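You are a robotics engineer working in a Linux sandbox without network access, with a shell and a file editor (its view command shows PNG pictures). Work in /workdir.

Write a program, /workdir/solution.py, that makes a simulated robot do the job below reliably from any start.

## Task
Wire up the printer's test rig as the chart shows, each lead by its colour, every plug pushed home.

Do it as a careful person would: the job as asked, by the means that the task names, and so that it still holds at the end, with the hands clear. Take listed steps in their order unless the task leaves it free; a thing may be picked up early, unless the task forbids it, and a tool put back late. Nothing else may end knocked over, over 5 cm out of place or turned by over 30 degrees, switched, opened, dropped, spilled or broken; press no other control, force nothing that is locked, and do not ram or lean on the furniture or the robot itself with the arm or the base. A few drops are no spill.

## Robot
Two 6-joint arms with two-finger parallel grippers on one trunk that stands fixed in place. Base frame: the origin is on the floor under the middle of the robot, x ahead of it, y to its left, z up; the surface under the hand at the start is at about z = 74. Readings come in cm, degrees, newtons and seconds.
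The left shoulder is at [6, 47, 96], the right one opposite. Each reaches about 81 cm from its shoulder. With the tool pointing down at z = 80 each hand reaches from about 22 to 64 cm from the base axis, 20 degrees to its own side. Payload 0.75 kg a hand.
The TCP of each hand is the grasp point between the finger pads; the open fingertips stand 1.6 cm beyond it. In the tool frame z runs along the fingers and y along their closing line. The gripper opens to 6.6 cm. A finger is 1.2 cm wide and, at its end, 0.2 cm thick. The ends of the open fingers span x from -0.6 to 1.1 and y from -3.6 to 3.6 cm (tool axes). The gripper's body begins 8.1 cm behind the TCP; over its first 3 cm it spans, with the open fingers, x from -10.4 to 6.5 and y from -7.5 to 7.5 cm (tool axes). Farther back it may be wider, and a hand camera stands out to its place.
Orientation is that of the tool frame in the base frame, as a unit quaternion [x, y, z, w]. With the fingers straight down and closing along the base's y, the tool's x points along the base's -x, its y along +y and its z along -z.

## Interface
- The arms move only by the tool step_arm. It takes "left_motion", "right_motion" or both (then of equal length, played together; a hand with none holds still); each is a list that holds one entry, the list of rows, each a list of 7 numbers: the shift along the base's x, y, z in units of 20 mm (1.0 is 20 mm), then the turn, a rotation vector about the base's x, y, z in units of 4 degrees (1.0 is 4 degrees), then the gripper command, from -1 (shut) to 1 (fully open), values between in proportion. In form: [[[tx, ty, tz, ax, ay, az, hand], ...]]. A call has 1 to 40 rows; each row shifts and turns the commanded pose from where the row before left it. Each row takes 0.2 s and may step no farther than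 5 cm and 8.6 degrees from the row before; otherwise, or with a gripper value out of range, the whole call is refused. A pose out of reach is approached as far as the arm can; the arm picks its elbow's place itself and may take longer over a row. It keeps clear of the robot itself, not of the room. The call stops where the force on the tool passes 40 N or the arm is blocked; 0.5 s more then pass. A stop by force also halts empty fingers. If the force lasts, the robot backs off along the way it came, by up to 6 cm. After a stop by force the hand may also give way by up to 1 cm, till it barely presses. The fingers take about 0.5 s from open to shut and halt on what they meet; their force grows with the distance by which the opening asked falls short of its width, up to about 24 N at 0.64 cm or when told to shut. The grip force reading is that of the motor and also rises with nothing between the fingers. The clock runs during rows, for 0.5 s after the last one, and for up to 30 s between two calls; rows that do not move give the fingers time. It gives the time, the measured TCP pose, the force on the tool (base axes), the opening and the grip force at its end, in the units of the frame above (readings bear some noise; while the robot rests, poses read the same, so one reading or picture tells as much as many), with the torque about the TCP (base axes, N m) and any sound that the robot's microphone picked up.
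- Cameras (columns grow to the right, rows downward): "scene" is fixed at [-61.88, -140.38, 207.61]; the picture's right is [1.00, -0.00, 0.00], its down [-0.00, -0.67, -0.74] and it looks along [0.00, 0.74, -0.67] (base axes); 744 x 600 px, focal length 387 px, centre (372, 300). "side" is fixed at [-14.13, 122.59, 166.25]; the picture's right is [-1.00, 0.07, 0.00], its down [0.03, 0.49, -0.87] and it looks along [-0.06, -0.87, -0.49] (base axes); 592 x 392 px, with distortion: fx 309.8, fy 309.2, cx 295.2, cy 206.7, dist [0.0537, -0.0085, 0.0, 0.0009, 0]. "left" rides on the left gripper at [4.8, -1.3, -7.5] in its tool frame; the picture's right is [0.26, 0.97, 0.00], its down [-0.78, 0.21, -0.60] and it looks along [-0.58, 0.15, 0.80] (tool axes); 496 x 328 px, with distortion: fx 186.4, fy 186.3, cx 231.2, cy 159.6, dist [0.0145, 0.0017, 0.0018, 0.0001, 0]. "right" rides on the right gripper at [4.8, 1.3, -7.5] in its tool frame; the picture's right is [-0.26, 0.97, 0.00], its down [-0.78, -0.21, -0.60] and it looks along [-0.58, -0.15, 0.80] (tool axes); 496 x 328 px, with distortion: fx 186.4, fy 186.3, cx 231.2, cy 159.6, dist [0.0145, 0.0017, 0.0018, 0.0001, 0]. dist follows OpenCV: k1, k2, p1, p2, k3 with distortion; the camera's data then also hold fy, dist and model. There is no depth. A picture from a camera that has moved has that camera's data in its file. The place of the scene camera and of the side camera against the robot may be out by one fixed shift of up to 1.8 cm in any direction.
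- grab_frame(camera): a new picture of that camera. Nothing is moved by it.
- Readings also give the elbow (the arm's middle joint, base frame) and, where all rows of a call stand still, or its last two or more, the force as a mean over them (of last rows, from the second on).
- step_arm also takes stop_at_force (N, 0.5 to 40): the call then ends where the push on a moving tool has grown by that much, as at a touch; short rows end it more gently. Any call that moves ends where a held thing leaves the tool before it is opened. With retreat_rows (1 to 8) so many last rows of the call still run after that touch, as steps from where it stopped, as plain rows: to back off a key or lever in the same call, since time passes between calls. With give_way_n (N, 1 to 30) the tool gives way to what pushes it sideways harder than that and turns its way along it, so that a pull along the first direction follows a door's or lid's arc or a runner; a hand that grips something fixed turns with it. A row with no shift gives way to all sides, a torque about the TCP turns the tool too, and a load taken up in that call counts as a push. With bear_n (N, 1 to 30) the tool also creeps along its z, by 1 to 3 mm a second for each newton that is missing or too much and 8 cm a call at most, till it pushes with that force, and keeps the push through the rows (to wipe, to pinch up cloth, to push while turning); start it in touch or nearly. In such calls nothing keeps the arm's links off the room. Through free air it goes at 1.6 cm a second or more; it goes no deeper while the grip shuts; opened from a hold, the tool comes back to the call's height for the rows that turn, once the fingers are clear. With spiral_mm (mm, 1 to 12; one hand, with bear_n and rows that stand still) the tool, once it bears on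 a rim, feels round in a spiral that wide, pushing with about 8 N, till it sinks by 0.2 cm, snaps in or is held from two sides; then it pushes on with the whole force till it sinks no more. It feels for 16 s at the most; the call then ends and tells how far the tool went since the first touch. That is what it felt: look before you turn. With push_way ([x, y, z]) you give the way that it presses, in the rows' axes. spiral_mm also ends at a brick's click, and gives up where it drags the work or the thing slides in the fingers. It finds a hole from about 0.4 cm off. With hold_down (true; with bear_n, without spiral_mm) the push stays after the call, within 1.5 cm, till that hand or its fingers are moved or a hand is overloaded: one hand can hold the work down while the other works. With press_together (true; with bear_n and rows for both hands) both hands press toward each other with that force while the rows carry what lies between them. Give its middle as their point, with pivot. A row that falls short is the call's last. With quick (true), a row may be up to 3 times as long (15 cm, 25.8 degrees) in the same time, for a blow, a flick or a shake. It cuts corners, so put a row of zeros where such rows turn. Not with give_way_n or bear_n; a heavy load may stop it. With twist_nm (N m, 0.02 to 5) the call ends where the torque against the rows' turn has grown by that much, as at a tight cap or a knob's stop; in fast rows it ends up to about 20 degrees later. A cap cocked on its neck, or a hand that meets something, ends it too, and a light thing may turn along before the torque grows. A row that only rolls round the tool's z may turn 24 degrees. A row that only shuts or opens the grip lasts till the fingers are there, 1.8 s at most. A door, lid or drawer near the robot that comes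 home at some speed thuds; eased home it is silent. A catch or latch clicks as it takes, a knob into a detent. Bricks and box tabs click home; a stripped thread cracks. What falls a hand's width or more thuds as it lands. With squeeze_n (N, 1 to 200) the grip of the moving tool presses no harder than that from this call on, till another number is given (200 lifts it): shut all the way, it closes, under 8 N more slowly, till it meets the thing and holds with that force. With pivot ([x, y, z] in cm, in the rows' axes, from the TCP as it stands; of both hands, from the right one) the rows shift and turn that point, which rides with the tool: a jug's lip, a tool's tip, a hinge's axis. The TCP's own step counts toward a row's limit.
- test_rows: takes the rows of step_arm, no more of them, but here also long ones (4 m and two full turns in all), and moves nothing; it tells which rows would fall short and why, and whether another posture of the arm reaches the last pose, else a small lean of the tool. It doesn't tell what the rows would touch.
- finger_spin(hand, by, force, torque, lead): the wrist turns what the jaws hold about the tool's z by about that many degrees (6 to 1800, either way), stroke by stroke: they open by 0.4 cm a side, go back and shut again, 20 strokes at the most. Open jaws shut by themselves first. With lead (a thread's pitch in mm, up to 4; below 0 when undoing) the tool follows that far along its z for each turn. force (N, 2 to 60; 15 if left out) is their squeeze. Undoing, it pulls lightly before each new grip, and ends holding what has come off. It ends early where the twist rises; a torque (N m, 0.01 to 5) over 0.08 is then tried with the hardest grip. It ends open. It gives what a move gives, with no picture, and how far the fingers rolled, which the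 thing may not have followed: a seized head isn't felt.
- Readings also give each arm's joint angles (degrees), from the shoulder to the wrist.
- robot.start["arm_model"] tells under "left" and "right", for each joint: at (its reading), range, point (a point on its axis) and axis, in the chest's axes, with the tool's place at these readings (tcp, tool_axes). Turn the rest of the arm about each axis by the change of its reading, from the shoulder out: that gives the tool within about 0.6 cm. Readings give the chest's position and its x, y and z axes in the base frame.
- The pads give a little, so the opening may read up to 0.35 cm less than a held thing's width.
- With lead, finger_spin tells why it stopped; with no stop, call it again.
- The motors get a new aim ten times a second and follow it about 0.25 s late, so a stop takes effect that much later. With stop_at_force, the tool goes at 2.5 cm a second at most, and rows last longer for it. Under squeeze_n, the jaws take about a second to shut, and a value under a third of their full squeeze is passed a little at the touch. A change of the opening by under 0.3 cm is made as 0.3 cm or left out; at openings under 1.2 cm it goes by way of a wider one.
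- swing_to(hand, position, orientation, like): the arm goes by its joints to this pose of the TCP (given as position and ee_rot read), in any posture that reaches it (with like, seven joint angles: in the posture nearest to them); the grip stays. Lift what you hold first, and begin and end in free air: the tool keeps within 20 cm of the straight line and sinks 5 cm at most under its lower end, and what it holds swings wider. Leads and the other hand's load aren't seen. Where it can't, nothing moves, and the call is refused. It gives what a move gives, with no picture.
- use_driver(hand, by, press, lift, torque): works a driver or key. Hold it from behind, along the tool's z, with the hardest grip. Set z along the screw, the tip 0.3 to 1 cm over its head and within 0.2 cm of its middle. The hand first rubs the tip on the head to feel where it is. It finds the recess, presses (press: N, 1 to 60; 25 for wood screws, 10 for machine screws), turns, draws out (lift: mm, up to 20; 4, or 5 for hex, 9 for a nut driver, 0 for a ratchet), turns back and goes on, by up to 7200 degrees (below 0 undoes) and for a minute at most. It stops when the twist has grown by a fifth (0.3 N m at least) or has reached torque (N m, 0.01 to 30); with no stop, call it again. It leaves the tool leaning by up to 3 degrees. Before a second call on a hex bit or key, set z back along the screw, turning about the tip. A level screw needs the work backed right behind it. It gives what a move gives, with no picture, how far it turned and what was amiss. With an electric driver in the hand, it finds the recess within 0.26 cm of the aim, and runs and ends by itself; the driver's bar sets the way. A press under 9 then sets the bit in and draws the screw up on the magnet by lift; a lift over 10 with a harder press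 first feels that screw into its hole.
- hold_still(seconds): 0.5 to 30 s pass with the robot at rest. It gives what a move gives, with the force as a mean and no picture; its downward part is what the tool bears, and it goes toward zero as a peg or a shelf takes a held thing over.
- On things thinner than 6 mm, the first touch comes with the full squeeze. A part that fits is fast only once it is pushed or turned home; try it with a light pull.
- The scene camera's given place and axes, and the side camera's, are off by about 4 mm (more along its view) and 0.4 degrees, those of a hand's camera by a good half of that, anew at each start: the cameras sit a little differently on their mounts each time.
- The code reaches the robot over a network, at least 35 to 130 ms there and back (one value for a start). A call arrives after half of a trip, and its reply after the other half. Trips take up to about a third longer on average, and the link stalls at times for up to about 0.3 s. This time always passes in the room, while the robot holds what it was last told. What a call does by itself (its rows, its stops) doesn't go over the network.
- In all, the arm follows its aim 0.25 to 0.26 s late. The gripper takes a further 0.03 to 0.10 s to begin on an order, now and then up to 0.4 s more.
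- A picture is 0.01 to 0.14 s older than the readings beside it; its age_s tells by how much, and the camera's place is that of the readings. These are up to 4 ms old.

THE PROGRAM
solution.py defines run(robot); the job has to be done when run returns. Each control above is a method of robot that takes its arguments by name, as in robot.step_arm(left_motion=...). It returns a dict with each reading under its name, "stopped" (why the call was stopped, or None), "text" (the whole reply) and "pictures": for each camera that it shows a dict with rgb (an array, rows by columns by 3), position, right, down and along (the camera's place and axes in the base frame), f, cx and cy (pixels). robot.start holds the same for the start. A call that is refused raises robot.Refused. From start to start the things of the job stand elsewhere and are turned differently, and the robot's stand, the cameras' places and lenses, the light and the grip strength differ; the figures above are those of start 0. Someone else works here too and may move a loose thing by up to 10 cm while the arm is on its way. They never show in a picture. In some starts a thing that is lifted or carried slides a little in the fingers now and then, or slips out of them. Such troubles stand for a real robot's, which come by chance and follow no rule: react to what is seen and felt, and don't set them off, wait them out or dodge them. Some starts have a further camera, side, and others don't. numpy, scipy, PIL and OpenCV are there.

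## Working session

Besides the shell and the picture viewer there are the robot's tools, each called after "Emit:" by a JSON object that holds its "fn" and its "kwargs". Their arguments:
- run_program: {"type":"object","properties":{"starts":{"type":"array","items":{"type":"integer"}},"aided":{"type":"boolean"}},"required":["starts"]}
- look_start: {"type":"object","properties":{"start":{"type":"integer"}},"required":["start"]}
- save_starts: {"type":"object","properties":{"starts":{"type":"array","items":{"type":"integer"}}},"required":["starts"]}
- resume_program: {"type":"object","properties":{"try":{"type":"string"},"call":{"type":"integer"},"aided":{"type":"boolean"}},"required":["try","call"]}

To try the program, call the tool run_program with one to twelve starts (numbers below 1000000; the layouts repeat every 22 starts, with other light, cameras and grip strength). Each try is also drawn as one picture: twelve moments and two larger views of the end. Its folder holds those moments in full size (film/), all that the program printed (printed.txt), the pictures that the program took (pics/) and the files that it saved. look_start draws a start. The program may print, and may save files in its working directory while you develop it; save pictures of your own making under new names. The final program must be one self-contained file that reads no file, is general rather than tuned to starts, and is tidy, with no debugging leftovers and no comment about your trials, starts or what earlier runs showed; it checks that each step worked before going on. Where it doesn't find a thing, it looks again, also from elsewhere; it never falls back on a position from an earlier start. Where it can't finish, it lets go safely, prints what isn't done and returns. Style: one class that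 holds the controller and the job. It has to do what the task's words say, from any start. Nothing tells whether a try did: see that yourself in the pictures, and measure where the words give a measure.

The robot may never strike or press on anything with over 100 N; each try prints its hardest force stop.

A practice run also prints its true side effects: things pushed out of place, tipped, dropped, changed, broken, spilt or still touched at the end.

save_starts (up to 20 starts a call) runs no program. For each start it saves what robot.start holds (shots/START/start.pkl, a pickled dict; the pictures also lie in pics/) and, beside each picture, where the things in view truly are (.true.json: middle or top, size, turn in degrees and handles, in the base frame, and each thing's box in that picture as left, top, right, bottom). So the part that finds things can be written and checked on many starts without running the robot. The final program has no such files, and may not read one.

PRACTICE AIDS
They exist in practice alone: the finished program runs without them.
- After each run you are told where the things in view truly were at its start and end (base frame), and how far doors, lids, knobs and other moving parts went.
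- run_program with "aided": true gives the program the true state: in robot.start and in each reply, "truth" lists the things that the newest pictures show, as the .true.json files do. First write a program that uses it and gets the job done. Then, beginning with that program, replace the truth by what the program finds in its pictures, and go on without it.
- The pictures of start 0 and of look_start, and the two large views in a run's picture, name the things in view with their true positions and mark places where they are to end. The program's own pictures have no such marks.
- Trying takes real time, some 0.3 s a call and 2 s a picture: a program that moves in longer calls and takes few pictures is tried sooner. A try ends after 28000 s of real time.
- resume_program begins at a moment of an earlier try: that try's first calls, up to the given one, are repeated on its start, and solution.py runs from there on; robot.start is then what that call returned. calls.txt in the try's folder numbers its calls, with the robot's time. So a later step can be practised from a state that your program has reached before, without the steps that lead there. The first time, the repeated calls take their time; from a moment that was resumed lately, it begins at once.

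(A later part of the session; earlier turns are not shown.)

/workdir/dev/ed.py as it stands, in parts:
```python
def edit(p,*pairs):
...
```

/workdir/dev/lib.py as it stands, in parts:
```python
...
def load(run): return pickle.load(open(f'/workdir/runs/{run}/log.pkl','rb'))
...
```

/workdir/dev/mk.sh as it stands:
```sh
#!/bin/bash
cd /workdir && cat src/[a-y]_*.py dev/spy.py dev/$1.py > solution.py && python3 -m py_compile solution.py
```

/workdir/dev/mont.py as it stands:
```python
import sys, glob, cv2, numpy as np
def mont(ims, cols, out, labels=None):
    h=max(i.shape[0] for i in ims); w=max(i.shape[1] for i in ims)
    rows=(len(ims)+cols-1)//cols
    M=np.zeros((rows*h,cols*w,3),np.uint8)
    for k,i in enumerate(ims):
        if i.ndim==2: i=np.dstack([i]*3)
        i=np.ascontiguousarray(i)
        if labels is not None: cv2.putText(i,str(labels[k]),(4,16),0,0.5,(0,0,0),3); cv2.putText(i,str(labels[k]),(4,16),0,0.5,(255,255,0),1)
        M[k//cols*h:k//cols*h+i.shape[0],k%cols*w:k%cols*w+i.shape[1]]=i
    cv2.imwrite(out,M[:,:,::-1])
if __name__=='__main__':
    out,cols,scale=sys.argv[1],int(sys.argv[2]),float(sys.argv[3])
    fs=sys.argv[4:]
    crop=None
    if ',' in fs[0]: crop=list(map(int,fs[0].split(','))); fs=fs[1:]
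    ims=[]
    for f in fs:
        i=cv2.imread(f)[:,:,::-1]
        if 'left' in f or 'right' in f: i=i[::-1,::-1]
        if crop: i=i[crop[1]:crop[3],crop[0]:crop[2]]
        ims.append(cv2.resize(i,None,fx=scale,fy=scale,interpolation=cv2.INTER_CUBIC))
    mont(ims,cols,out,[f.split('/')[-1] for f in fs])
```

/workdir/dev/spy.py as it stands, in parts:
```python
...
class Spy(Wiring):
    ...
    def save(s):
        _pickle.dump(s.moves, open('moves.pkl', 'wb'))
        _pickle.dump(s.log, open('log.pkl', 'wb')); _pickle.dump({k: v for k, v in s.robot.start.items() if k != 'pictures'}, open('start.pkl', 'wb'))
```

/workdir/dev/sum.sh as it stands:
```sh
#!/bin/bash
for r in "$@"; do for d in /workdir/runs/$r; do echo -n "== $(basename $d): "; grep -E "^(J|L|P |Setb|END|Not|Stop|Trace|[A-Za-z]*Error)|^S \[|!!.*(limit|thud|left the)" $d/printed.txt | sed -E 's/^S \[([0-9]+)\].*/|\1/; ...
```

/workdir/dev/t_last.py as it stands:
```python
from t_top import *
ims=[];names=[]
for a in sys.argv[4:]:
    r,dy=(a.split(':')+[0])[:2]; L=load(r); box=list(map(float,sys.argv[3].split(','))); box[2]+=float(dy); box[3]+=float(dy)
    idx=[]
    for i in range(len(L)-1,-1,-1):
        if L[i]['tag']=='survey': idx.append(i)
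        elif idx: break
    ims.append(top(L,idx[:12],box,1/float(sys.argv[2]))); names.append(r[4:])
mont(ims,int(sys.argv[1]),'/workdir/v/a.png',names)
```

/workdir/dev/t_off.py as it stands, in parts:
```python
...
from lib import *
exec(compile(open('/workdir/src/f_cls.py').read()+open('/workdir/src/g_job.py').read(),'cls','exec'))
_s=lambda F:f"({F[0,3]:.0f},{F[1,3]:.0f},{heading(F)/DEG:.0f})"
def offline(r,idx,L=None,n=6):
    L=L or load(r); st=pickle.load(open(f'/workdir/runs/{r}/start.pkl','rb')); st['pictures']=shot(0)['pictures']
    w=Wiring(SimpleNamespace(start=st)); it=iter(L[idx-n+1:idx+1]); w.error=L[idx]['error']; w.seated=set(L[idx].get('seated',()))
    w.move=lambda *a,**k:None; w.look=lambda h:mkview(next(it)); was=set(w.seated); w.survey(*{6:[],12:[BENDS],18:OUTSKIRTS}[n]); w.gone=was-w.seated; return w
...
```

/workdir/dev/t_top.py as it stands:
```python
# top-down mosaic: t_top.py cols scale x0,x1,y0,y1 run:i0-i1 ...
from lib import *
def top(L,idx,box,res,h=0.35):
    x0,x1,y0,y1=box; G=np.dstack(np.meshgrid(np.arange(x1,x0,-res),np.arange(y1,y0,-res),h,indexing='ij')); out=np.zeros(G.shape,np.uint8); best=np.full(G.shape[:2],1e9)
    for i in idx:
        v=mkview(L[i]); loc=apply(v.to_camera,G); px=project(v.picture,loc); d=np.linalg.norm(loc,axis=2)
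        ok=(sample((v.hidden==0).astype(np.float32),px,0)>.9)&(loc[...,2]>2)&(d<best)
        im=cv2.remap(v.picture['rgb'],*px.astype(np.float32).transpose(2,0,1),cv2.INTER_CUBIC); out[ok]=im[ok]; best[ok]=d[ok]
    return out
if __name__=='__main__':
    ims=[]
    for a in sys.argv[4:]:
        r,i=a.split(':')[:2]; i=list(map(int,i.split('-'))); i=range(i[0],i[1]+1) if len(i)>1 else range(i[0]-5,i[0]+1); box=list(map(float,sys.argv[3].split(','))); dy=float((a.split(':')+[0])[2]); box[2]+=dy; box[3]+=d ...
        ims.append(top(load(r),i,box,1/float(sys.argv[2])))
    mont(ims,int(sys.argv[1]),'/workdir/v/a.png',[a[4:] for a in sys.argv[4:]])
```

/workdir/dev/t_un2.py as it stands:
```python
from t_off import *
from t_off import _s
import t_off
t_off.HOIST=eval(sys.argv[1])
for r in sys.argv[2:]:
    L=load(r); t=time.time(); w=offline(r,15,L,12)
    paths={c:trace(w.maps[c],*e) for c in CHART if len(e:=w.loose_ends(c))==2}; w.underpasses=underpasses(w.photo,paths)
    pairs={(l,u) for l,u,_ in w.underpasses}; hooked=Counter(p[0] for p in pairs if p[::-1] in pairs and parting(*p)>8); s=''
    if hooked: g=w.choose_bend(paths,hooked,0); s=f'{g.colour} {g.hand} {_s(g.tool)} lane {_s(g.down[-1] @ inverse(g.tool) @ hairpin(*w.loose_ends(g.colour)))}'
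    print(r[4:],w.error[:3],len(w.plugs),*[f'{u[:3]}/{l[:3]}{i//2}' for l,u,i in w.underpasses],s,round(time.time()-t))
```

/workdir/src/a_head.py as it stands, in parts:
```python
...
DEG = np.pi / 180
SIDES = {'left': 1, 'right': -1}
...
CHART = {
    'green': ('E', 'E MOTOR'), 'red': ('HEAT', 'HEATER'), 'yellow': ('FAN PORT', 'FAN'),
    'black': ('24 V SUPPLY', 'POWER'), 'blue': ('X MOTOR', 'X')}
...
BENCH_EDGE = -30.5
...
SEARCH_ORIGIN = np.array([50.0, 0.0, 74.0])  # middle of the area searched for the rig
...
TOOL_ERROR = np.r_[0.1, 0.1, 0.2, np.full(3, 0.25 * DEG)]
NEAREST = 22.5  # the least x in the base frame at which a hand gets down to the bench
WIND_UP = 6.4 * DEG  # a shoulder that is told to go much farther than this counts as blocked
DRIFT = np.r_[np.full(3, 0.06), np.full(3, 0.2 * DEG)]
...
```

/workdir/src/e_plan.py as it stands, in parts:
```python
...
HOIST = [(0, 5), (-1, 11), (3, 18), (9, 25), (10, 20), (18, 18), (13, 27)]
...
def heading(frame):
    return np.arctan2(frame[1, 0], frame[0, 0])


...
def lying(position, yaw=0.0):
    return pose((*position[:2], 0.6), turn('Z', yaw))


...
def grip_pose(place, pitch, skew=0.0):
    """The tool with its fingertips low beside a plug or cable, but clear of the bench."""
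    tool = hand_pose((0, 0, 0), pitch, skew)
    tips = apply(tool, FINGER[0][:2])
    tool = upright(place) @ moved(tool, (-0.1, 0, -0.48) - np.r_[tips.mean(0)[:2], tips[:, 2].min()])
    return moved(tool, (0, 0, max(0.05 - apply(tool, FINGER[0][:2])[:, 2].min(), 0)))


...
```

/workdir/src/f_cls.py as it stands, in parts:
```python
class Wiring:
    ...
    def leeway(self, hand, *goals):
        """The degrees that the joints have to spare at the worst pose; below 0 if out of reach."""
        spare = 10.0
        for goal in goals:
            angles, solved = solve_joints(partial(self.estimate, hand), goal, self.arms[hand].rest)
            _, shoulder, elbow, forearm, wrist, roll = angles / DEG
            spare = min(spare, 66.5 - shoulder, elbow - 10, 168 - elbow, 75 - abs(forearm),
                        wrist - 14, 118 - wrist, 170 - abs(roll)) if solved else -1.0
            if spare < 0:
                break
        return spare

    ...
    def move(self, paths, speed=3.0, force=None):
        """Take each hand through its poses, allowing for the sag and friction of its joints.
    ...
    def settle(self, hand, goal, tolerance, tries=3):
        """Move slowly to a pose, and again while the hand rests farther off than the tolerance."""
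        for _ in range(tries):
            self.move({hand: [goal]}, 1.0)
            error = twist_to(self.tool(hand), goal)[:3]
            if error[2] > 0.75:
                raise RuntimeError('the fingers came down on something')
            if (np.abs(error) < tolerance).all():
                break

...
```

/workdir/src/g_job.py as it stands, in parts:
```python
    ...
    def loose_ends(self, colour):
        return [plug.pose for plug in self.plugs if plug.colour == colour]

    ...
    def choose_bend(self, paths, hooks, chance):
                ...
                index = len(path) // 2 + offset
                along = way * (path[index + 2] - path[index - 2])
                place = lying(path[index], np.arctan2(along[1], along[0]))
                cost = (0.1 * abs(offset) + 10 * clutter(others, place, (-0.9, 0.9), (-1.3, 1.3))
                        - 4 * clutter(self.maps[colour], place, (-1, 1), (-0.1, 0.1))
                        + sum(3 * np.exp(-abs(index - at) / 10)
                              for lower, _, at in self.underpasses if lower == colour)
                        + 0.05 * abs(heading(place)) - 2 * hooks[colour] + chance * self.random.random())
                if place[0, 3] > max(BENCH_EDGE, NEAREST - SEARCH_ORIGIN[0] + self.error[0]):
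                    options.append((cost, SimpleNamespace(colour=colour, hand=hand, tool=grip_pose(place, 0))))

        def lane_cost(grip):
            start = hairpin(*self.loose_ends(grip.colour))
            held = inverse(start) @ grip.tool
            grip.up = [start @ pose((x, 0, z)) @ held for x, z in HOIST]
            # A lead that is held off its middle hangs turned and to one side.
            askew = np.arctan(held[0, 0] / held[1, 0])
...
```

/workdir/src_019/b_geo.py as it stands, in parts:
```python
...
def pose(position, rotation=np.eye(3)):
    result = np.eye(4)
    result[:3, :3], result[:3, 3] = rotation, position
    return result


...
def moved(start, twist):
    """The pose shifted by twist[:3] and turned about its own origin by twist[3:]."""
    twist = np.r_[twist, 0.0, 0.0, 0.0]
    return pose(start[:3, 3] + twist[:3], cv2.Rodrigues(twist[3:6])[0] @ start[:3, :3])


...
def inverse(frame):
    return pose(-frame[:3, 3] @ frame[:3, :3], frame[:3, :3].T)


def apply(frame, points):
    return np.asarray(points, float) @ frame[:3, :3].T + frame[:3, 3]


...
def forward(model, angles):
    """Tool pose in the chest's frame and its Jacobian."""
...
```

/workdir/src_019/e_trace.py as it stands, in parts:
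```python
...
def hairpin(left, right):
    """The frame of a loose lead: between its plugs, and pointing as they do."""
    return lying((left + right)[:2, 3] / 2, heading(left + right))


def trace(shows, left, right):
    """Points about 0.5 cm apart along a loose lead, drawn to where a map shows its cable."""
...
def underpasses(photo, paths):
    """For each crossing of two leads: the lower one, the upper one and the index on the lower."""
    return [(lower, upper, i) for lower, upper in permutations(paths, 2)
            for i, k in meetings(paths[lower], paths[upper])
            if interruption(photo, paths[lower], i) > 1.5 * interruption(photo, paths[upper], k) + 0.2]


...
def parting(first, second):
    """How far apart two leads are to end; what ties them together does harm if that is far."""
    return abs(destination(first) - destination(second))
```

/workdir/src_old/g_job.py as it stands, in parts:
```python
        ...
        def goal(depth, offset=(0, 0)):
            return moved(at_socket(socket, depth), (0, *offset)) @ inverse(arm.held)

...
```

```bash
cd /workdir/dev; grep "^Q" ../runs/022_start12/printed.txt; ./sum.sh 022_start3 022_start2 | sed 's/Not done.*//'; grep -h -E "slide F-|pop|Setback" ../runs/022_start[23]/printed.txt | cut -c1-170
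```

```text
Q left -10 29.0 29.0 29.0 29.0 29.0 29.0 29.0 29.0 29.0
Q left -5 23.0b 24.5b 24.5b 24.0b 23.0b 24.5b 24.5b 29.0 29.0
Q left hand would fall short: row 13, 14, 15, 16, 17, 18, 19, 20, 21, 22, 23, 24, 25, 26, 27 (row 13: the arm would meet the robot's body; short by 0.5 cm and 0.0 degrees; no clear posture reaches the last pose from here)
Q left 0 23.0b 24.5b 24.5b 24.0b 23.0b 24.5b 24.5b 29.0 29.0
Q left 5 23.0b 24.5b 24.5b 24.0b 23.0b 24.5b 24.5b 27.5 29.0
Q left 10 23.0b 24.5b 24.5b 24.0b 23.0b 24.5b 24.5b 25.0 29.0
Q left 16 23.0b 24.5b 24.5b 24.0b 23.0b 24.5b 24.5b 24.5b 29.0
Q left 24 23.0b 24.5b 24.5b 24.0b 23.0b 24.5b 24.5b 24.5b 29.0
Q right -10 29.0 29.0 29.0 29.0 29.0 29.0 29.0 29.0 29.0
Q right -5 29.0 29.0 25.0b 24.5b 23.0b 24.5b 24.5b 24.5b 23.5b
Q right hand would fall short: row 13, 14, 15, 16, 17, 18, 19, 20, 21, 22, 23, 24, 25, 26, 27 (row 13: the arm would meet the robot's body; short by 0.6 cm and 0.0 degrees; no clear posture reaches the last pose from here)
Q right 0 29.0 29.0 25.0b 24.5b 23.0b 24.5b 24.5b 24.5b 23.5b
Q right 5 29.0 28.0 25.0b 24.5b 23.0b 24.5b 24.5b 24.5b 23.5b
Q right 10 29.0 25.0 25.0b 24.5b 23.0b 24.5b 24.5b 24.5b 23.5b
Q right 16 29.0 24.5b 25.0b 24.5b 23.0b 24.5b 24.5b 24.5b 23.5b
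Q right 24 29.0 24.5b 25.0b 24.5b 23.0b 24.5b 24.5b 24.5b 23.5b
== 022_start3: |9 gre(-13,-1,2)>E l25 len2 h0.18 w0.16 drag(-17,-1,2) |17 gre(-16,-0,5)>E l25 IN13 |27 red(-13,-24,24)>HEAT r20 lay(-10,-4,41) |35 red(-10,-4,43)>HEAT l25 ✗ fingers came down on something. |43 gre(-1,-2,0)>E aside l25 h0.39 lay(-12,9,45) |51 
== 022_start2: |9 bla(-9,11,-9)>POWER l25 IN17 |21 blu(-7,26,14)>X l25 IN13 |31 bla(-1,8,0)>POWER aside l25 lay(-11,11,17) |39 blu(-1,5,0)>X aside l25 h0.35 lay(-11,20,46) |47 
         slide F-2 err [0.27 0.02 0.01] [-0.2 -0.3 -0.1] f [12.2, -6.3, -7.8] g 1.5 tip [ 0.94  0.06 -0.04]
         slide F-4 err [0.22 0.   0.02] [-0.2 -0.2  0.2] f [7.3, -2.4, 2.9] g 1.5 tip [ 0.86  0.06 -0.07]
         slide F-6 err [ 0.13 -0.01  0.05] [-0.1 -0.2  0.2] f [8.0, -1.0, 4.3] g 1.5 tip [ 0.69  0.05 -0.06]
      !! ['heard: pop']
         slide F-8 err [-1.86 -1.22 -0.61] [ 0.1  1.2 -1.4] f [3.3, -3.6, 0.3] g 1.5 tip [-1.5  -1.22 -0.77]
         slide F-2 err [ 0.29 -0.02  0.  ] [-0.1 -0.   0.5] f [10.4, -7.5, -5.7] g 1.5 tip [ 0.84  0.05 -0.02]
         slide F-4 err [ 0.26 -0.01  0.04] [-0.1 -0.5  0.4] f [10.0, -5.3, 0.5] g 1.5 tip [ 0.82  0.06 -0.  ]
         slide F-6 err [ 0.11 -0.02  0.04] [-0.2 -0.1  0.3] f [5.9, 0.2, 1.1] g 1.5 tip [ 0.63  0.05 -0.  ]
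      !! ['heard: pop']
         slide F-8 err [-2.03 -1.42 -0.67] [ 0.1  1.3 -1.4] f [4.4, -5.4, -0.5] g 1.5 tip [-1.74 -1.44 -0.78]
Setback: the fingers came down on something.
         slide F-2 err [ 0.27 -0.01  0.  ] [-0.1 -0.4  0.1] f [16.7, -13.5, -6.5] g 1.48 tip [0.89 0.04 0.02]
         slide F-4 err [0.14 0.05 0.04] [-0.3 -0.4 -0.2] f [16.6, -12.6, -4.0] g 1.48 tip [0.74 0.08 0.02]
      !! ['heard: pop']
         slide F-6 err [-2.28 -1.68 -0.39] [ 0.   1.  -2.1] f [6.3, -8.7, -2.6] g 1.48 tip [-1.86 -1.69 -0.46]
```

```bash
cd /workdir/dev; grep -c "robot's body" ../runs/01[4-9]*/printed.txt | grep -v ":0"; grep -h "out of reach" ../runs/01[4-9]*/printed.txt | sed -E 's/.*\(row [0-9]+: ([^;]*);.*/\1/' | sort | uniq -c; python3 - <<'E'
from lib import *
import os
P=[]
for d in sorted(glob.glob('/workdir/runs/01[5-9]*')):
    try: M=pickle.load(open(d+'/moves.pkl','rb')); st=pickle.load(open(d+'/start.pkl','rb'))
    except Exception: continue
    for m in M:
        T=moved(forward(st['arm_model'][m['h']],m['c'])[0],(0,0,96))
        P.append((apply(T,(0,0,-9.5))[0],apply(T,(0,0,-9.5))[2],T[0,3],T[1,3],T[2,3],np.degrees(np.arccos(-T[2,2])),d[-11:],m['who']))
P.sort()
for p in [p for p in P if p[5]>12][:10]+[p for p in P if p[4]>86][:6]: print(np.round(p[:6],1),p[6:])
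E
grep -B12 -A3 "Setback" ../runs/022_start3/printed.txt | cut -c1-170; python3 t_top.py 3 20 -22,0,-14,8 022_start3:27 022_start3:35 022_start3:43
```

```text
../runs/018_start12/printed.txt:2
../runs/019_start12/printed.txt:6
../runs/019_start2/printed.txt:12
      3 joint 2 at its end (1 is at the shoulder)
      3 joint 2, 6 at its end (1 is at the shoulder)
      4 joint 6 at its end (1 is at the shoulder)
      4 the arm can't take that pose from this posture
     20 the arm would meet the robot's body
[ 22.4  96.   25.5 -10.9  87.   19.7] ('019_start12', 'let_go')
[ 23.7  86.9  26.8 -10.6  78.   19.8] ('019_start12', 'lead')
[ 23.7  87.   26.8 -10.6  78.   19.8] ('019_start12', 'lay_down')
[ 23.9  90.9  27.1 -10.3  82.   20.3] ('019_start12', 'let_go')
[ 23.9  96.3  27.  -12.9  87.4  19.8] ('019_start12', 'let_go')
[ 23.9  84.9  27.  -11.1  76.   19.6] ('019_start12', 'gap')
[ 23.9  87.1  27.1 -10.8  78.2  19.8] ('019_start12', 'lead')
[ 24.   87.3  27.1 -11.1  78.3  19.3] ('019_start12', 'pick_up')
[ 24.   84.9  27.1 -11.   76.   19.4] ('019_start12', 'settle')
[ 24.1  88.2  27.3 -11.3  79.2  19.9] ('019_start12', 'gap')
[19.8 97.4 20.3  2.9 87.9  4.1] ('/019_start2', 'let_go')
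[19.9 97.4 20.3  3.1 87.9  3.9] ('/019_start2', 'let_go')
[20.1 97.4 20.5  3.5 88.   3.7] ('/019_start2', 'let_go')
[20.2 97.5 20.5  4.2 88.   3.8] ('/019_start2', 'let_go')
[ 22.4  96.   25.5 -10.9  87.   19.7] ('019_start12', 'let_go')
[ 23.   98.7  24.  -41.3  89.2   6.1] ('019_start12', 'survey')
J red(-10,-4,43)>HEAT
     [36] hover l rig 0.94 131 [-0.16 -0.04  0.06  0.01 -0.12  0.1 ]
       fit red 0.98 62 tw [-0.06  0.22 -0.01  1.4   1.63 -1.21] at [-9.67 -4.16  0.59] ypr [41.3  1.   1.7]
       fit red 0.98 62 tw [ 0.01  0.01 -0.01  0.22  0.97  0.08] at [-9.67 -4.16  0.59] ypr [41.3  0.8  1.9]
P l25
         pick_up FNone err [-0.27  0.11 -0.35] [0.8 0.4 0.1] f [-9.3, 13.6, 1.1] g 3.18 
     [37] pick_up l rig 0.87 87 [ 0.05 -0.01 -0.02 -0.02  0.09  0.  ]
       fit red 0.94 60 tw [ 0.03 -0.01  0.06 -1.08  0.31 -0.06] at [-9.64 -4.17  0.65] ypr [41.3  2.   1.1]
         settle FNone err [ 0.02 -0.21 -0.02] [-0.3  0.1 -0.1] f [9.2, -13.7, -4.2] g 2.78 
         settle FNone err [ 0.24 -0.35  1.  ] [-1.1 -0.7 -0.2] f [9.0, -15.4, -3.5] g 2.78 
         let_go F0.0 err [ 0.13 -0.13  0.48] [-0.6 -0.3  0.4] f [4.6, -7.0, -3.9] g 2.78 
         let_go F0.0 err [0.27 0.15 0.3 ] [-0.5 -0.1  0.5] f [9.0, -11.7, -2.3] g 6.6 
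Setback: the fingers came down on something.
S [43] call 128 t 161 blu(-11,26,-3)89 blu(-11,21,-2)88 bla(-3,17,-5)84 bla(-4,12,-7)85 yel(-9,6,24)89 yel(-6,2,23)86 red(-10,-4,41)91 gre(-6,-9,-6)86 red(-9,-28,-38)88
J gre(-1,-2,0)>E aside
     [44] hover l rig 0.96 186 [-0.01 -0.02 -0.07 -0.01 -0.    0.15]<stdin>:9: RuntimeWarning: invalid value encountered in arccos
```

View /workdir/v/a.png

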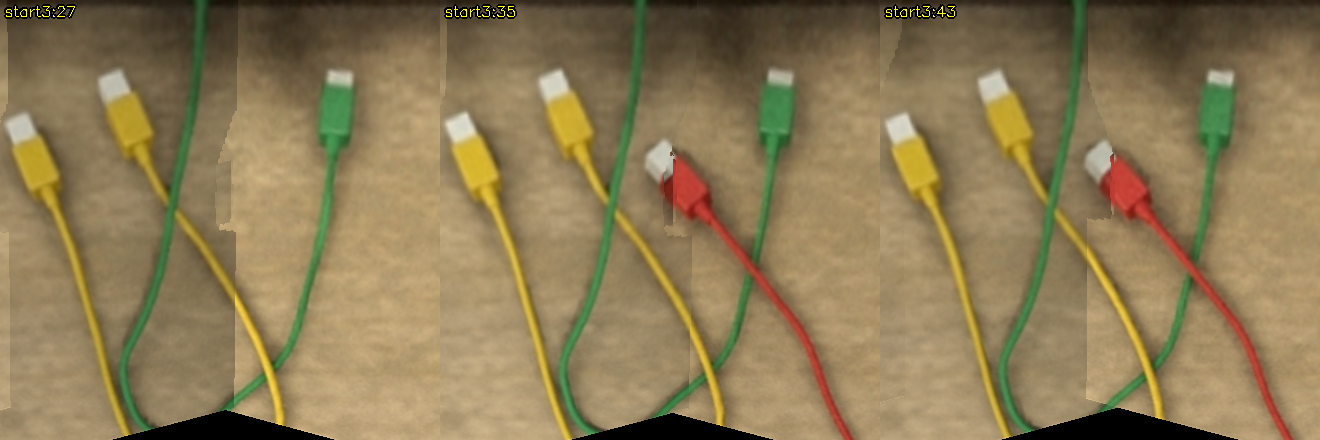

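```bash
cd /workdir/dev; python3 - <<'E'
from ed import edit
edit('src/a_head.py',(("NEAREST =","WIND_UP ="),"TRUNK = 23.2  # how near the gripper's body may come to the chest while it is low over the bench\n"))
edit('src/g_job.py',("max(BENCH_EDGE, NEAREST - SEARCH_ORIGIN[0] + self.error[0])","BENCH_EDGE"))
edit('src/f_cls.py',
("""            if spare < 0:
                break
        return spare""","""            if goal[2, 3] < 12:
                tool = forward(self.arms[hand].model, angles)[0]
                spare = min(spare, 10 * (apply(tool, (0, 0, -9.5))[0] - 1.9 * abs(tool[0, 1]) - TRUNK))
            if spare < 0:
                break
        return spare"""),
("""        for _ in range(tries):
            self.move({hand: [goal]}, 1.0)""","""        for attempt in range(tries):
            self.move({hand: [goal]}, 1.0)"""),
("if error[2] > 0.75:","if attempt and error[2] > 0.6:"))
E
python3 t_un2.py HOIST 019_start12 019_start0 019_start13 019_start15 019_start7 021_start34 021_start56 021_start22 021_start44 021_start57 021_start59 019_start2 2>&1 | cut -c1-200 | grep -v "^ "
```

```text
Traceback (most recent call last):
RuntimeError: the hooked leads cannot be got at
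```

```bash
cd /workdir/dev; cat > t_un3.py <<'E'
from t_off import *
from t_off import _s
for r in sys.argv[1:]:
    L=load(r); w=offline(r,15,L,12)
    paths={c:trace(w.maps[c],*e) for c in CHART if len(e:=w.loose_ends(c))==2}; w.underpasses=underpasses(w.photo,paths)
    pairs={(l,u) for l,u,_ in w.underpasses}; hooks=Counter(p[0] for p in pairs if p[::-1] in pairs and parting(*p)>8)
    for c in hooks:
        path=paths[c]; start=hairpin(*w.loose_ends(c))
        for off in range(-8,9,2):
            o=[]
            for way,hand in product((1,-1),SIDES):
                i=len(path)//2+off; al=way*(path[i+2]-path[i-2]); pl=lying(path[i],np.arctan2(al[1],al[0])); T=grip_pose(pl,0); held=inverse(start)@T
                o.append(f"{hand[0]}{heading(pl)/DEG:.0f}:"+','.join(f'{w.leeway(hand,t):.0f}' for t in [T]+[start@pose((x,0,z))@held for x,z in HOIST]).replace('10','.'))
            print(c,off,_s(pl),*o)
E
python3 t_un3.py 019_start12
```

```text
yellow -8 (-22,7,-9) l171:-63,-63,-64,-61,-57,-57,-1,-1 r171:.,.,.,.,8,.,.,-1 l-9:.,.,.,.,7,.,-1,-1 r-9:.,.,.,.,-1,.,.,-1
yellow -6 (-23,7,5) l-175:.,.,.,.,.,.,-1,-1 r-175:-73,-73,-74,-70,-64,-63,-55,-1 l5:.,.,.,.,.,.,-1,-1 r5:.,.,.,.,.,.,.,-1
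yellow -4 (-23,7,24) l-156:7,7,.,.,.,.,-1,-1 r-156:-55,-55,-56,-51,-45,-44,-36,-1 l24:.,.,.,.,.,.,-1,-1 r24:7,7,.,.,.,.,.,-1
yellow -2 (-24,7,42) l-138:-5,-5,.,.,.,.,-1,-1 r-138:-37,-37,-38,-34,-28,-26,-18,-23 l42:-2,-2,.,.,.,.,-1,-1 r42:-5,-5,.,.,.,.,.,7
yellow 0 (-25,6,60) l-120:-14,-14,.,.,.,.,-1,-1 r-120:-20,-20,-21,-17,-.,-9,-1,-6 l60:-12,-12,.,.,.,.,-1,-1 r60:-15,-15,.,.,.,.,.,.
yellow 2 (-25,5,83) l-97:-19,-19,.,.,3,.,-1,-1 r-97:-22,-22,2,7,.,.,.,. l83:-19,-18,.,.,8,.,-1,-1 r83:-22,-22,.,.,.,.,.,.
yellow 4 (-25,4,107) l-73:-17,-17,.,.,-1,.,-1,-1 r-73:-19,-19,.,.,.,.,.,. l107:-18,-18,-5,-2,-1,3,-1,-1 r107:-21,-21,.,.,.,.,.,.
yellow 6 (-25,3,130) l-50:-9,-9,.,.,-1,-1,-1,-1 r-50:-.,-.,.,.,.,.,.,. l130:-27,-27,-28,-25,-1,-1,-1,-1 r130:-13,-13,.,.,.,.,.,.
yellow 8 (-24,3,147) l-33:3,4,.,.,-1,-1,-1,-1 r-33:2,2,.,.,.,.,.,. l147:-43,-43,-44,-41,-1,-1,-1,-1 r147:-2,-2,.,.,.,.,.,.
black -8 (-20,-3,48) l-132:5,9,.,.,5,.,.,-1 r-132:-23,-23,-23,-22,-20,-20,-1,-1 l48:5,.,.,.,5,.,.,-1 r48:.,.,.,.,-1,.,-1,-1
black -6 (-20,-4,66) l-114:3,7,8,.,-1,.,.,-1 r-114:-4,-4,-5,-3,-1,-1,-1,-1 l66:4,8,9,.,-1,.,.,-1 r66:.,.,.,.,.,.,-1,-1
black -4 (-21,-5,85) l-95:-0,4,2,-1,-1,.,.,-1 r-95:.,.,.,.,.,.,-1,-1 l85:1,5,5,9,-1,.,.,-1 r85:.,.,.,.,.,.,-1,-1
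black -2 (-21,-6,104) l-76:-5,-2,-1,-1,-1,8,.,-1 r-76:.,.,.,.,.,.,-1,-1 l104:-3,-1,-1,-1,-1,9,.,-1 r104:.,.,.,.,.,.,-1,-1
black 0 (-20,-6,127) l-53:-1,-1,-1,-1,-1,-1,.,-1 r-53:.,.,.,.,.,.,-1,-1 l127:-1,-1,-1,-1,-1,-1,-6,-1 r127:.,.,.,.,.,.,-1,-1
black 2 (-19,-7,153) l-27:-1,-1,-1,-1,-1,-1,-1,-1 r-27:.,.,.,.,.,.,-1,-1 l153:-1,-1,-1,-1,-1,-1,-32,-1 r153:.,.,.,.,.,.,-1,-1
black 4 (-18,-7,-179) l1:-1,-1,-1,-1,-1,-1,-1,-1 r1:.,.,.,.,.,.,-1,-1 l-179:-1,-1,-1,-1,-1,-1,-1,-1 r-179:-65,-65,-66,-64,-63,-63,-1,-1
black 6 (-17,-7,-154) l26:-1,-1,-1,-1,-1,-1,-1,-1 r26:.,.,.,.,.,.,-1,-1 l-154:-1,-1,-1,-1,-1,-1,-1,-1 r-154:-39,-39,-39,-38,-37,-36,-1,-1
black 8 (-17,-6,-142) l38:-1,-1,-1,-1,-1,-1,-1,-1 r38:.,.,.,.,.,.,-1,-1 l-142:-1,-1,-1,-1,-1,-1,-1,-1 r-142:-27,-27,-27,-26,-25,-25,-1,-1
```

```bash
cd /workdir/dev; sed -i 's/^HOIST = .*/HOIST = [(0, 5), (0, 11), (2, 18), (5, 25), (6, 20), (13, 18), (8, 26)]/' ../src/e_plan.py; python3 - <<'E'
s=open('t_un2.py').read()
s=s.replace("    if hooked: g=w.choose_bend","    try: g=w.choose_bend").replace("    print(r[4:]","    except RuntimeError as e: s=e\n    print(r[4:]")
open('t_un2.py','w').write(s)
E
(python3 t_un2.py HOIST 019_start12 019_start0 019_start13 019_start15 019_start7 021_start34 > /tmp/a & python3 t_un2.py HOIST 021_start56 021_start22 021_start44 021_start57 021_start59 019_start2 > /tmp/b; wait; cat /tmp/a /tmp/b) 2>&1 | cut -c1-200
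```

```text
start12 [1.76 3.36 0.06] 10 red/gre30 gre/red19 bla/yel7 yel/bla12 yel/bla31 yel/bla34 yellow right (-23,7,-156) lane (-7,-8,-25) 8
start0 [-3.13 -2.2  -0.01] 10 yel/gre9 gre/yel15 gre/yel28 gre/yel34 green right (-27,-2,-159) lane (-8,-13,27) 4
start13 [-3.25 -1.91  0.03] 10 yel/gre27 yel/gre32 bla/gre16 gre/bla27 green right (-28,0,113) lane (-10,-11,-1) 4
start15 [-3.34 -6.94 -0.08] 10 bla/yel18 yel/bla29 black left (-28,16,-127) lane (-7,16,-8) 4
start7 [ -3.12 -11.54   0.03] 10 bla/yel16 yel/bla30 black left (-22,1,110) lane (-8,18,0) 4
start34 [1.73 3.4  0.09] 10 red/gre30 gre/red19 bla/yel7 yel/bla12 yel/bla31 yel/bla34 yellow right (-24,7,-149) lane (-7,-7,-25) 8
start56 [1.73 3.38 0.01] 10 red/gre30 gre/red19 bla/yel7 yel/bla12 yel/bla31 yel/bla34 yellow right (-24,7,-146) lane (-7,-5,-34) 8
start22 [-3.11 -2.25  0.  ] 10 yel/gre9 gre/yel15 gre/yel28 gre/yel34 green right (-27,-2,-149) lane (-8,-13,26) 4
start44 [-3.09 -2.21  0.02] 10 yel/gre8 gre/yel15 gre/yel28 gre/yel34 green right (-27,-2,-155) lane (-8,-13,26) 4
start57 [-3.26 -1.96 -0.02] 10 yel/gre27 yel/gre32 bla/gre16 gre/yel12 gre/yel31 gre/bla27 green right (-27,0,115) lane (-10,-11,-1) 4
start59 [-3.38 -6.97 -0.09] 10 bla/yel17 yel/bla28 black left (-28,16,-124) lane (-7,17,-8) 4
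start2 [ 1.8  -7.28 -0.07] 10 yel/gre8 gre/yel17 yellow left (-25,-9,156) lane (-7,-1,16) 5
```

```bash
cd /workdir/dev; cat > e15.py <<'E'
class Ex(Spy):
    def wire_up(s): raise KeyError
def run(robot):
    w = Ex(robot)
    try: w.run()
    except KeyError: pass
    finally: w.save(); print(' ' * 2500)
E
./mk.sh e15
```

```text
(no output)
```

Emit:
{"fn": "run_program", "kwargs": {"starts": [12,34,22,35,37,7,2], "aided": true}}

```text
start 12: the program ran to its end; ended at 91 s after 65 calls; force stops 0; side effects: none; picture: runs/023_start12/film.png
truly, at the start (base frame, cm): black lead middle [34.0, -4.0, 74.3]; black plug middle [40.9, 6.0, 74.6], turned -45.0 degrees; black plug middle [44.0, 2.0, 74.6], turned -49.0 degrees; blue lead middle [32.0, 15.7, 74.3]; blue plug middle [43.3, 19.3, 74.6], turned -84.0 degrees; blue plug middle [43.8, 14.3, 74.6], turned -84.0 degrees; green lead middle [29.8, -19.1, 74.3]; green plug middle [41.8, -18.4, 74.6], turned -98.0 degrees; green plug middle [40.8, -23.2, 74.6], turned -99.0 degrees; red lead middle [29.1, -24.8, 74.4]; red plug middle [40.5, -27.8, 74.6], turned -117.0 degrees; red plug middle [38.8, -32.3, 74.6], turned -117.0 degrees; yellow lead middle [30.5, -0.4, 74.4]; yellow plug middle [41.9, -3.5, 74.6], turned -114.0 degrees; yellow plug middle [40.5, -7.2, 74.6], turned -116.0 degrees; thumb nut middle [36.5, 42.0, 74.5], turned -90.0 degrees
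truly, at the end (base frame, cm): black lead middle [29.3, 2.5, 74.3]; black plug middle [40.4, 5.8, 74.6], turned -82.0 degrees; black plug middle [40.9, 4.0, 74.6], turned -75.0 degrees; blue lead middle [32.0, 15.7, 74.3]; blue plug middle [43.3, 19.3, 74.6], turned -84.0 degrees; blue plug middle [43.8, 14.3, 74.6], turned -84.0 degrees; green lead middle [29.8, -19.1, 74.3]; green plug middle [41.8, -18.4, 74.6], turned -98.0 degrees; green plug middle [40.8, -23.2, 74.6], turned -99.0 degrees; red lead middle [29.1, -24.8, 74.4]; red plug middle [40.5, -27.8, 74.6], turned -117.0 degrees; red plug middle [38.8, -32.3, 74.6], turned -117.0 degrees; yellow lead middle [30.4, -2.9, 74.5]; yellow plug middle [42.4, -4.7, 74.6], turned -113.0 degrees; yellow plug middle [40.0, -10.3, 74.6], turned -115.0 degrees; thumb nut middle [36.5, 42.0, 74.5], turned -90.0 degrees

start 34: the program ran to its end; ended at 88 s after 64 calls; force stops 0; side effects: none; picture: runs/023_start34/film.png
truly, at the start (base frame, cm): black lead middle [34.0, -4.0, 74.3]; black plug middle [40.9, 6.0, 74.6], turned -45.0 degrees; black plug middle [44.0, 2.0, 74.6], turned -49.0 degrees; blue lead middle [32.0, 15.7, 74.3]; blue plug middle [43.3, 19.3, 74.6], turned -84.0 degrees; blue plug middle [43.8, 14.3, 74.6], turned -84.0 degrees; green lead middle [29.8, -19.1, 74.3]; green plug middle [41.8, -18.4, 74.6], turned -98.0 degrees; green plug middle [40.8, -23.2, 74.6], turned -99.0 degrees; red lead middle [29.1, -24.8, 74.4]; red plug middle [40.5, -27.8, 74.6], turned -117.0 degrees; red plug middle [38.8, -32.3, 74.6], turned -117.0 degrees; yellow lead middle [30.5, -0.4, 74.4]; yellow plug middle [41.9, -3.5, 74.6], turned -114.0 degrees; yellow plug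 middle [40.5, -7.2, 74.6], turned -116.0 degrees; wiring chart middle [70.5, -8.0, 87.3], turned -83.0 degrees
truly, at the end (base frame, cm): black lead middle [29.3, 3.0, 74.3]; black plug middle [40.3, 6.2, 74.6], turned -86.0 degrees; black plug middle [41.0, 4.1, 74.6], turned -76.0 degrees; blue lead middle [32.0, 15.7, 74.3]; blue plug middle [43.3, 19.3, 74.6], turned -84.0 degrees; blue plug middle [43.8, 14.3, 74.6], turned -84.0 degrees; green lead middle [29.8, -19.1, 74.3]; green plug middle [41.8, -18.4, 74.6], turned -98.0 degrees; green plug middle [40.8, -23.2, 74.6], turned -99.0 degrees; red lead middle [29.1, -24.8, 74.4]; red plug middle [40.5, -27.8, 74.6], turned -117.0 degrees; red plug middle [38.8, -32.3, 74.6], turned -117.0 degrees; yellow lead middle [30.5, -4.5, 74.4]; yellow plug middle [42.8, -5.1, 74.6], turned -106.0 degrees; yellow plug middle [40.5, -11.5, 74.6], turned -115.0 degrees; thumb nut middle [36.5, 42.0, 74.5], turned -90.0 degrees

start 22: the program ran to its end; ended at 88 s after 63 calls; force stops 0; side effects: none; picture: runs/023_start22/film.png
truly, at the start (base frame, cm): black lead middle [37.4, 6.6, 74.3]; black plug middle [46.2, 14.7, 74.6], turned -59.0 degrees; black plug middle [48.7, 10.4, 74.6], turned -59.0 degrees; blue lead middle [38.7, 31.0, 74.3]; blue plug middle [49.7, 35.7, 74.6], turned -79.0 degrees; blue plug middle [50.6, 30.8, 74.6], turned -79.0 degrees; green lead middle [31.6, -5.3, 74.4]; green plug middle [42.9, -8.9, 74.6], turned -121.0 degrees; green plug middle [40.3, -13.4, 74.6], turned -121.0 degrees; red lead middle [36.8, -30.5, 74.3]; red plug middle [48.1, -26.2, 74.6], turned -81.0 degrees; red plug middle [48.8, -31.1, 74.6], turned -81.0 degrees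; yellow lead middle [34.6, -7.1, 74.4]; yellow plug middle [43.2, 1.2, 74.6], turned -60.0 degrees; yellow plug middle [46.0, -3.0, 74.6], turned -58.0 degrees; thumb nut middle [41.5, 47.0, 74.5], turned -90.0 degrees
truly, at the end (base frame, cm): black lead middle [37.4, 6.6, 74.3]; black plug middle [46.2, 14.7, 74.6], turned -59.0 degrees; black plug middle [48.7, 10.4, 74.6], turned -59.0 degrees; blue lead middle [38.7, 31.0, 74.3]; blue plug middle [49.7, 35.7, 74.6], turned -79.0 degrees; blue plug middle [50.6, 30.8, 74.6], turned -79.0 degrees; green lead middle [30.6, -17.5, 75.4]; green plug middle [41.6, -11.9, 74.9], turned 108.0 degrees; green plug middle [41.1, -19.2, 74.7], turned 82.0 degrees; red lead middle [36.8, -30.5, 74.3]; red plug middle [48.1, -26.2, 74.6], turned -81.0 degrees; red plug middle [48.8, -31.1, 74.6], turned -81.0 degrees; yellow lead middle [37.3, -12.4, 74.3]; yellow plug middle [41.6, -1.5, 74.6], turned -32.0 degrees; yellow plug middle [43.7, -2.3, 74.6], turned -24.0 degrees; thumb nut middle [41.5, 47.0, 74.5], turned -90.0 degrees

start 35: the program ran to its end; ended at 84 s after 63 calls; force stops 0; side effects: none; picture: runs/023_start35/film.png
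truly, at the start (base frame, cm): black lead middle [27.1, 7.8, 74.4]; black plug middle [38.0, 13.4, 74.6], turned -74.0 degrees; black plug middle [38.7, 8.3, 74.6], turned -72.0 degrees; blue lead middle [36.5, 32.6, 74.3]; blue plug middle [48.4, 33.1, 74.6], turned -100.0 degrees; blue plug middle [47.6, 28.1, 74.6], turned -100.0 degrees; green lead middle [32.3, 0.0, 74.5]; green plug middle [43.2, -5.2, 74.6], turned -129.0 degrees; green plug middle [39.8, -9.0, 74.6], turned -126.0 degrees; red lead middle [34.7, -22.5, 74.3]; red plug middle [46.5, -25.0, 74.6], turned -114.0 degrees; red plug middle [44.5, -29.6, 74.6], turned -114.0 degrees; yellow lead middle [35.9, 0.2, 74.4]; yellow plug middle [46.2, 6.4, 74.6], turned -72.0 degrees; yellow plug middle [47.9, 1.8, 74.6], turned -70.0 degrees; star nut middle [45.5, -46.5, 74.6], turned -70.0 degrees
truly, at the end (base frame, cm): black lead middle [30.4, 3.1, 74.4]; black plug middle [38.0, 13.5, 74.6], turned -43.0 degrees; black plug middle [41.0, 6.8, 74.6], turned -50.0 degrees; blue lead middle [36.5, 32.6, 74.3]; blue plug middle [48.4, 33.1, 74.6], turned -100.0 degrees; blue plug middle [47.6, 28.1, 74.6], turned -100.0 degrees; green lead middle [30.7, -8.5, 74.3]; green plug middle [41.7, -3.4, 74.6], turned -81.0 degrees; green plug middle [42.8, -11.1, 74.6], turned -87.0 degrees; red lead middle [34.7, -22.5, 74.3]; red plug middle [46.5, -25.0, 74.6], turned -114.0 degrees; red plug middle [44.5, -29.6, 74.6], turned -114.0 degrees; yellow lead middle [35.7, 0.8, 74.3]; yellow plug middle [46.2, 6.4, 74.6], turned -73.0 degrees; yellow plug middle [47.8, 1.7, 74.6], turned -75.0 degrees; thumb nut middle [41.5, 47.0, 74.5], turned -90.0 degrees

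start 37: the program ran to its end; ended at 90 s after 63 calls; force stops 0; side effects: none; picture: runs/023_start37/film.png
truly, at the start (base frame, cm): black lead middle [32.6, 22.3, 74.4]; black plug middle [43.9, 26.2, 74.6], turned -81.0 degrees; black plug middle [44.5, 21.2, 74.6], turned -84.0 degrees; blue lead middle [34.1, 29.5, 74.3]; blue plug middle [44.0, 36.1, 74.6], turned -68.0 degrees; blue plug middle [45.8, 31.4, 74.6], turned -68.0 degrees; green lead middle [33.3, 2.5, 74.3]; green plug middle [44.9, -0.3, 74.6], turned -116.0 degrees; green plug middle [42.7, -4.8, 74.6], turned -116.0 degrees; red lead middle [38.1, -11.8, 74.3]; red plug middle [50.1, -12.5, 74.6], turned -105.0 degrees; red plug middle [48.8, -17.3, 74.6], turned -105.0 degrees; yellow lead middle [31.6, 16.5, 74.4]; yellow plug middle [44.0, 13.3, 74.6], turned -111.0 degrees; yellow plug middle [40.3, 9.4, 74.6], turned -110.0 degrees; thumb nut middle [41.5, 52.0, 74.5], turned -90.0 degrees
truly, at the end (base frame, cm): black lead middle [34.0, 25.0, 74.5]; black plug middle [46.3, 25.5, 74.6], turned -100.0 degrees; black plug middle [44.3, 18.6, 74.6], turned -106.0 degrees; blue lead middle [33.7, 30.0, 74.3]; blue plug middle [43.8, 36.0, 74.6], turned -71.0 degrees; blue plug middle [45.8, 31.4, 74.6], turned -68.0 degrees; green lead middle [33.3, 2.5, 74.3]; green plug middle [44.9, -0.3, 74.6], turned -116.0 degrees; green plug middle [42.7, -4.8, 74.6], turned -116.0 degrees; red lead middle [38.1, -11.8, 74.3]; red plug middle [50.1, -12.5, 74.6], turned -105.0 degrees; red plug middle [48.8, -17.3, 74.6], turned -105.0 degrees; yellow lead middle [29.7, 16.8, 74.3]; yellow plug middle [41.3, 15.6, 74.6], turned -112.0 degrees; yellow plug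 middle [40.2, 9.6, 74.6], turned -117.0 degrees; thumb nut middle [41.5, 52.0, 74.5], turned -90.0 degrees

start 7: the program ran to its end; ended at 88 s after 64 calls; force stops 0; side effects: none; picture: runs/023_start7/film.png
truly, at the start (base frame, cm): black lead middle [38.1, 16.3, 74.4]; black plug middle [48.0, 22.8, 74.6], turned -68.0 degrees; black plug middle [50.0, 18.2, 74.6], turned -68.0 degrees; blue lead middle [33.5, 45.6, 74.3]; blue plug middle [45.3, 44.6, 74.6], turned -107.0 degrees; blue plug middle [43.8, 39.8, 74.6], turned -107.0 degrees; green lead middle [28.2, -4.6, 74.3]; green plug middle [37.9, 2.2, 74.6], turned -67.0 degrees; green plug middle [39.9, -2.4, 74.6], turned -67.0 degrees; red lead middle [37.9, -17.6, 74.3]; red plug middle [49.0, -13.0, 74.6], turned -79.0 degrees; red plug middle [50.0, -17.9, 74.6], turned -79.0 degrees; yellow lead middle [35.3, 12.0, 74.3]; yellow plug middle [47.3, 13.1, 74.6], turned -96.0 degrees; yellow plug middle [46.7, 8.1, 74.6], turned -96.0 degrees; star nut middle [45.5, -36.5, 74.6], turned -70.0 degrees
truly, at the end (base frame, cm): black lead middle [33.7, 30.5, 74.3]; black plug middle [44.7, 34.8, 74.6], turned -89.0 degrees; black plug middle [45.9, 26.9, 74.6], turned -92.0 degrees; blue lead middle [33.5, 45.6, 74.3]; blue plug middle [45.3, 44.6, 74.6], turned -107.0 degrees; blue plug middle [43.8, 39.8, 74.6], turned -107.0 degrees; green lead middle [28.2, -4.6, 74.3]; green plug middle [37.9, 2.2, 74.6], turned -67.0 degrees; green plug middle [39.9, -2.4, 74.6], turned -67.0 degrees; red lead middle [37.9, -17.6, 74.3]; red plug middle [49.0, -13.0, 74.6], turned -79.0 degrees; red plug middle [50.0, -17.9, 74.6], turned -79.0 degrees; yellow lead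 middle [34.5, 11.9, 74.3]; yellow plug middle [45.8, 13.9, 74.6], turned -98.0 degrees; yellow plug middle [46.7, 8.1, 74.6], turned -97.0 degrees; thumb nut middle [41.5, 57.0, 74.5], turned -90.0 degrees

start 2: the program ran to its end; ended at 98 s after 65 calls; force stops 0; side effects: none; picture: runs/023_start2/film.png
truly, at the start (base frame, cm): black lead middle [28.9, 22.6, 74.3]; black plug middle [40.8, 23.0, 74.6], turned -100.0 degrees; black plug middle [39.9, 18.1, 74.6], turned -100.0 degrees; blue lead middle [29.9, 32.5, 74.3]; blue plug middle [40.4, 38.0, 74.6], turned -75.0 degrees; blue plug middle [41.8, 33.2, 74.6], turned -75.0 degrees; green lead middle [27.2, -1.8, 74.3]; green plug middle [38.9, -2.3, 74.6], turned -104.0 degrees; green plug middle [37.8, -7.4, 74.6], turned -107.0 degrees; red lead middle [29.9, -11.4, 74.3]; red plug middle [41.4, -15.2, 74.6], turned -120.0 degrees; red plug middle [38.9, -19.5, 74.6], turned -120.0 degrees; yellow lead middle [29.3, 2.3, 74.4]; yellow plug middle [39.5, 8.6, 74.6], turned -71.0 degrees; yellow plug middle [41.3, 4.0, 74.6], turned -70.0 degrees; thumb nut middle [36.5, 52.0, 74.5], turned -90.0 degrees
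truly, at the end (base frame, cm): black lead middle [28.9, 22.6, 74.3]; black plug middle [40.8, 23.0, 74.6], turned -100.0 degrees; black plug middle [39.9, 18.1, 74.6], turned -100.0 degrees; blue lead middle [29.9, 32.5, 74.3]; blue plug middle [40.4, 38.0, 74.6], turned -75.0 degrees; blue plug middle [41.8, 33.2, 74.6], turned -75.0 degrees; green lead middle [28.5, 1.2, 74.4]; green plug middle [41.0, 3.4, 74.6], turned -90.0 degrees; green plug middle [38.9, 0.3, 74.6], turned -79.0 degrees; red lead middle [29.9, -11.4, 74.3]; red plug middle [41.4, -15.2, 74.6], turned -120.0 degrees; red plug middle [38.9, -19.5, 74.6], turned -120.0 degrees; yellow lead middle [29.9, 2.3, 74.8]; yellow plug middle [39.7, 9.0, 74.7], turned -73.0 degrees; yellow plug middle [42.7, 1.3, 74.8], turned -82.0 degrees; thumb nut middle [36.5, 52.0, 74.5], turned -90.0 degrees
```

```bash
cd /workdir/dev; ./sum.sh '023*'; python3 t_last.py 4 10 -31,1,-24,22 023_start12 023_start34 023_start22:-3 023_start2:-3 023_start35 023_start37:12 023_start7:10
```

```text
== 023_start12: |15 X red/gre30 gre/red19 bla/yel7 yel/bla12 yel/bla31 yel/bla35 HOIST yellow r (-24,7,-147) lane (-7,-5,-25) |28 X red/gre30 gre/red19 yel/bla22 yel/bla30 
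== 023_start2: |15 X yel/gre8 gre/yel17 HOIST yellow l (-25,-9,156) lane (-7,-1,16) |28 X gre/yel15 
== 023_start22: |15 X yel/gre8 gre/yel15 gre/yel28 gre/yel34 HOIST green r (-27,-2,-154) lane (-8,-13,26) |28 X gre/yel14 gre/yel18 gre/yel24 gre/yel30 
== 023_start34: |15 X red/gre30 gre/red19 bla/yel7 yel/bla12 yel/bla31 yel/bla34 HOIST yellow r (-24,7,-148) lane (-7,-7,-25) |28 X red/gre30 gre/red19 
== 023_start35: |15 X yel/gre27 yel/gre32 bla/gre16 gre/yel12 gre/yel31 gre/bla27 HOIST green r (-27,0,117) lane (-10,-11,-1) |28 X bla/yel8 bla/yel20 
== 023_start37: |15 X bla/yel17 yel/bla28 HOIST black l (-28,17,-132) lane (-7,16,-8) |28 X bla/blu20 bla/blu31 
== 023_start7: |15 X bla/yel16 yel/bla30 HOIST black l (-22,1,109) lane (-8,18,0) |28 X 
```

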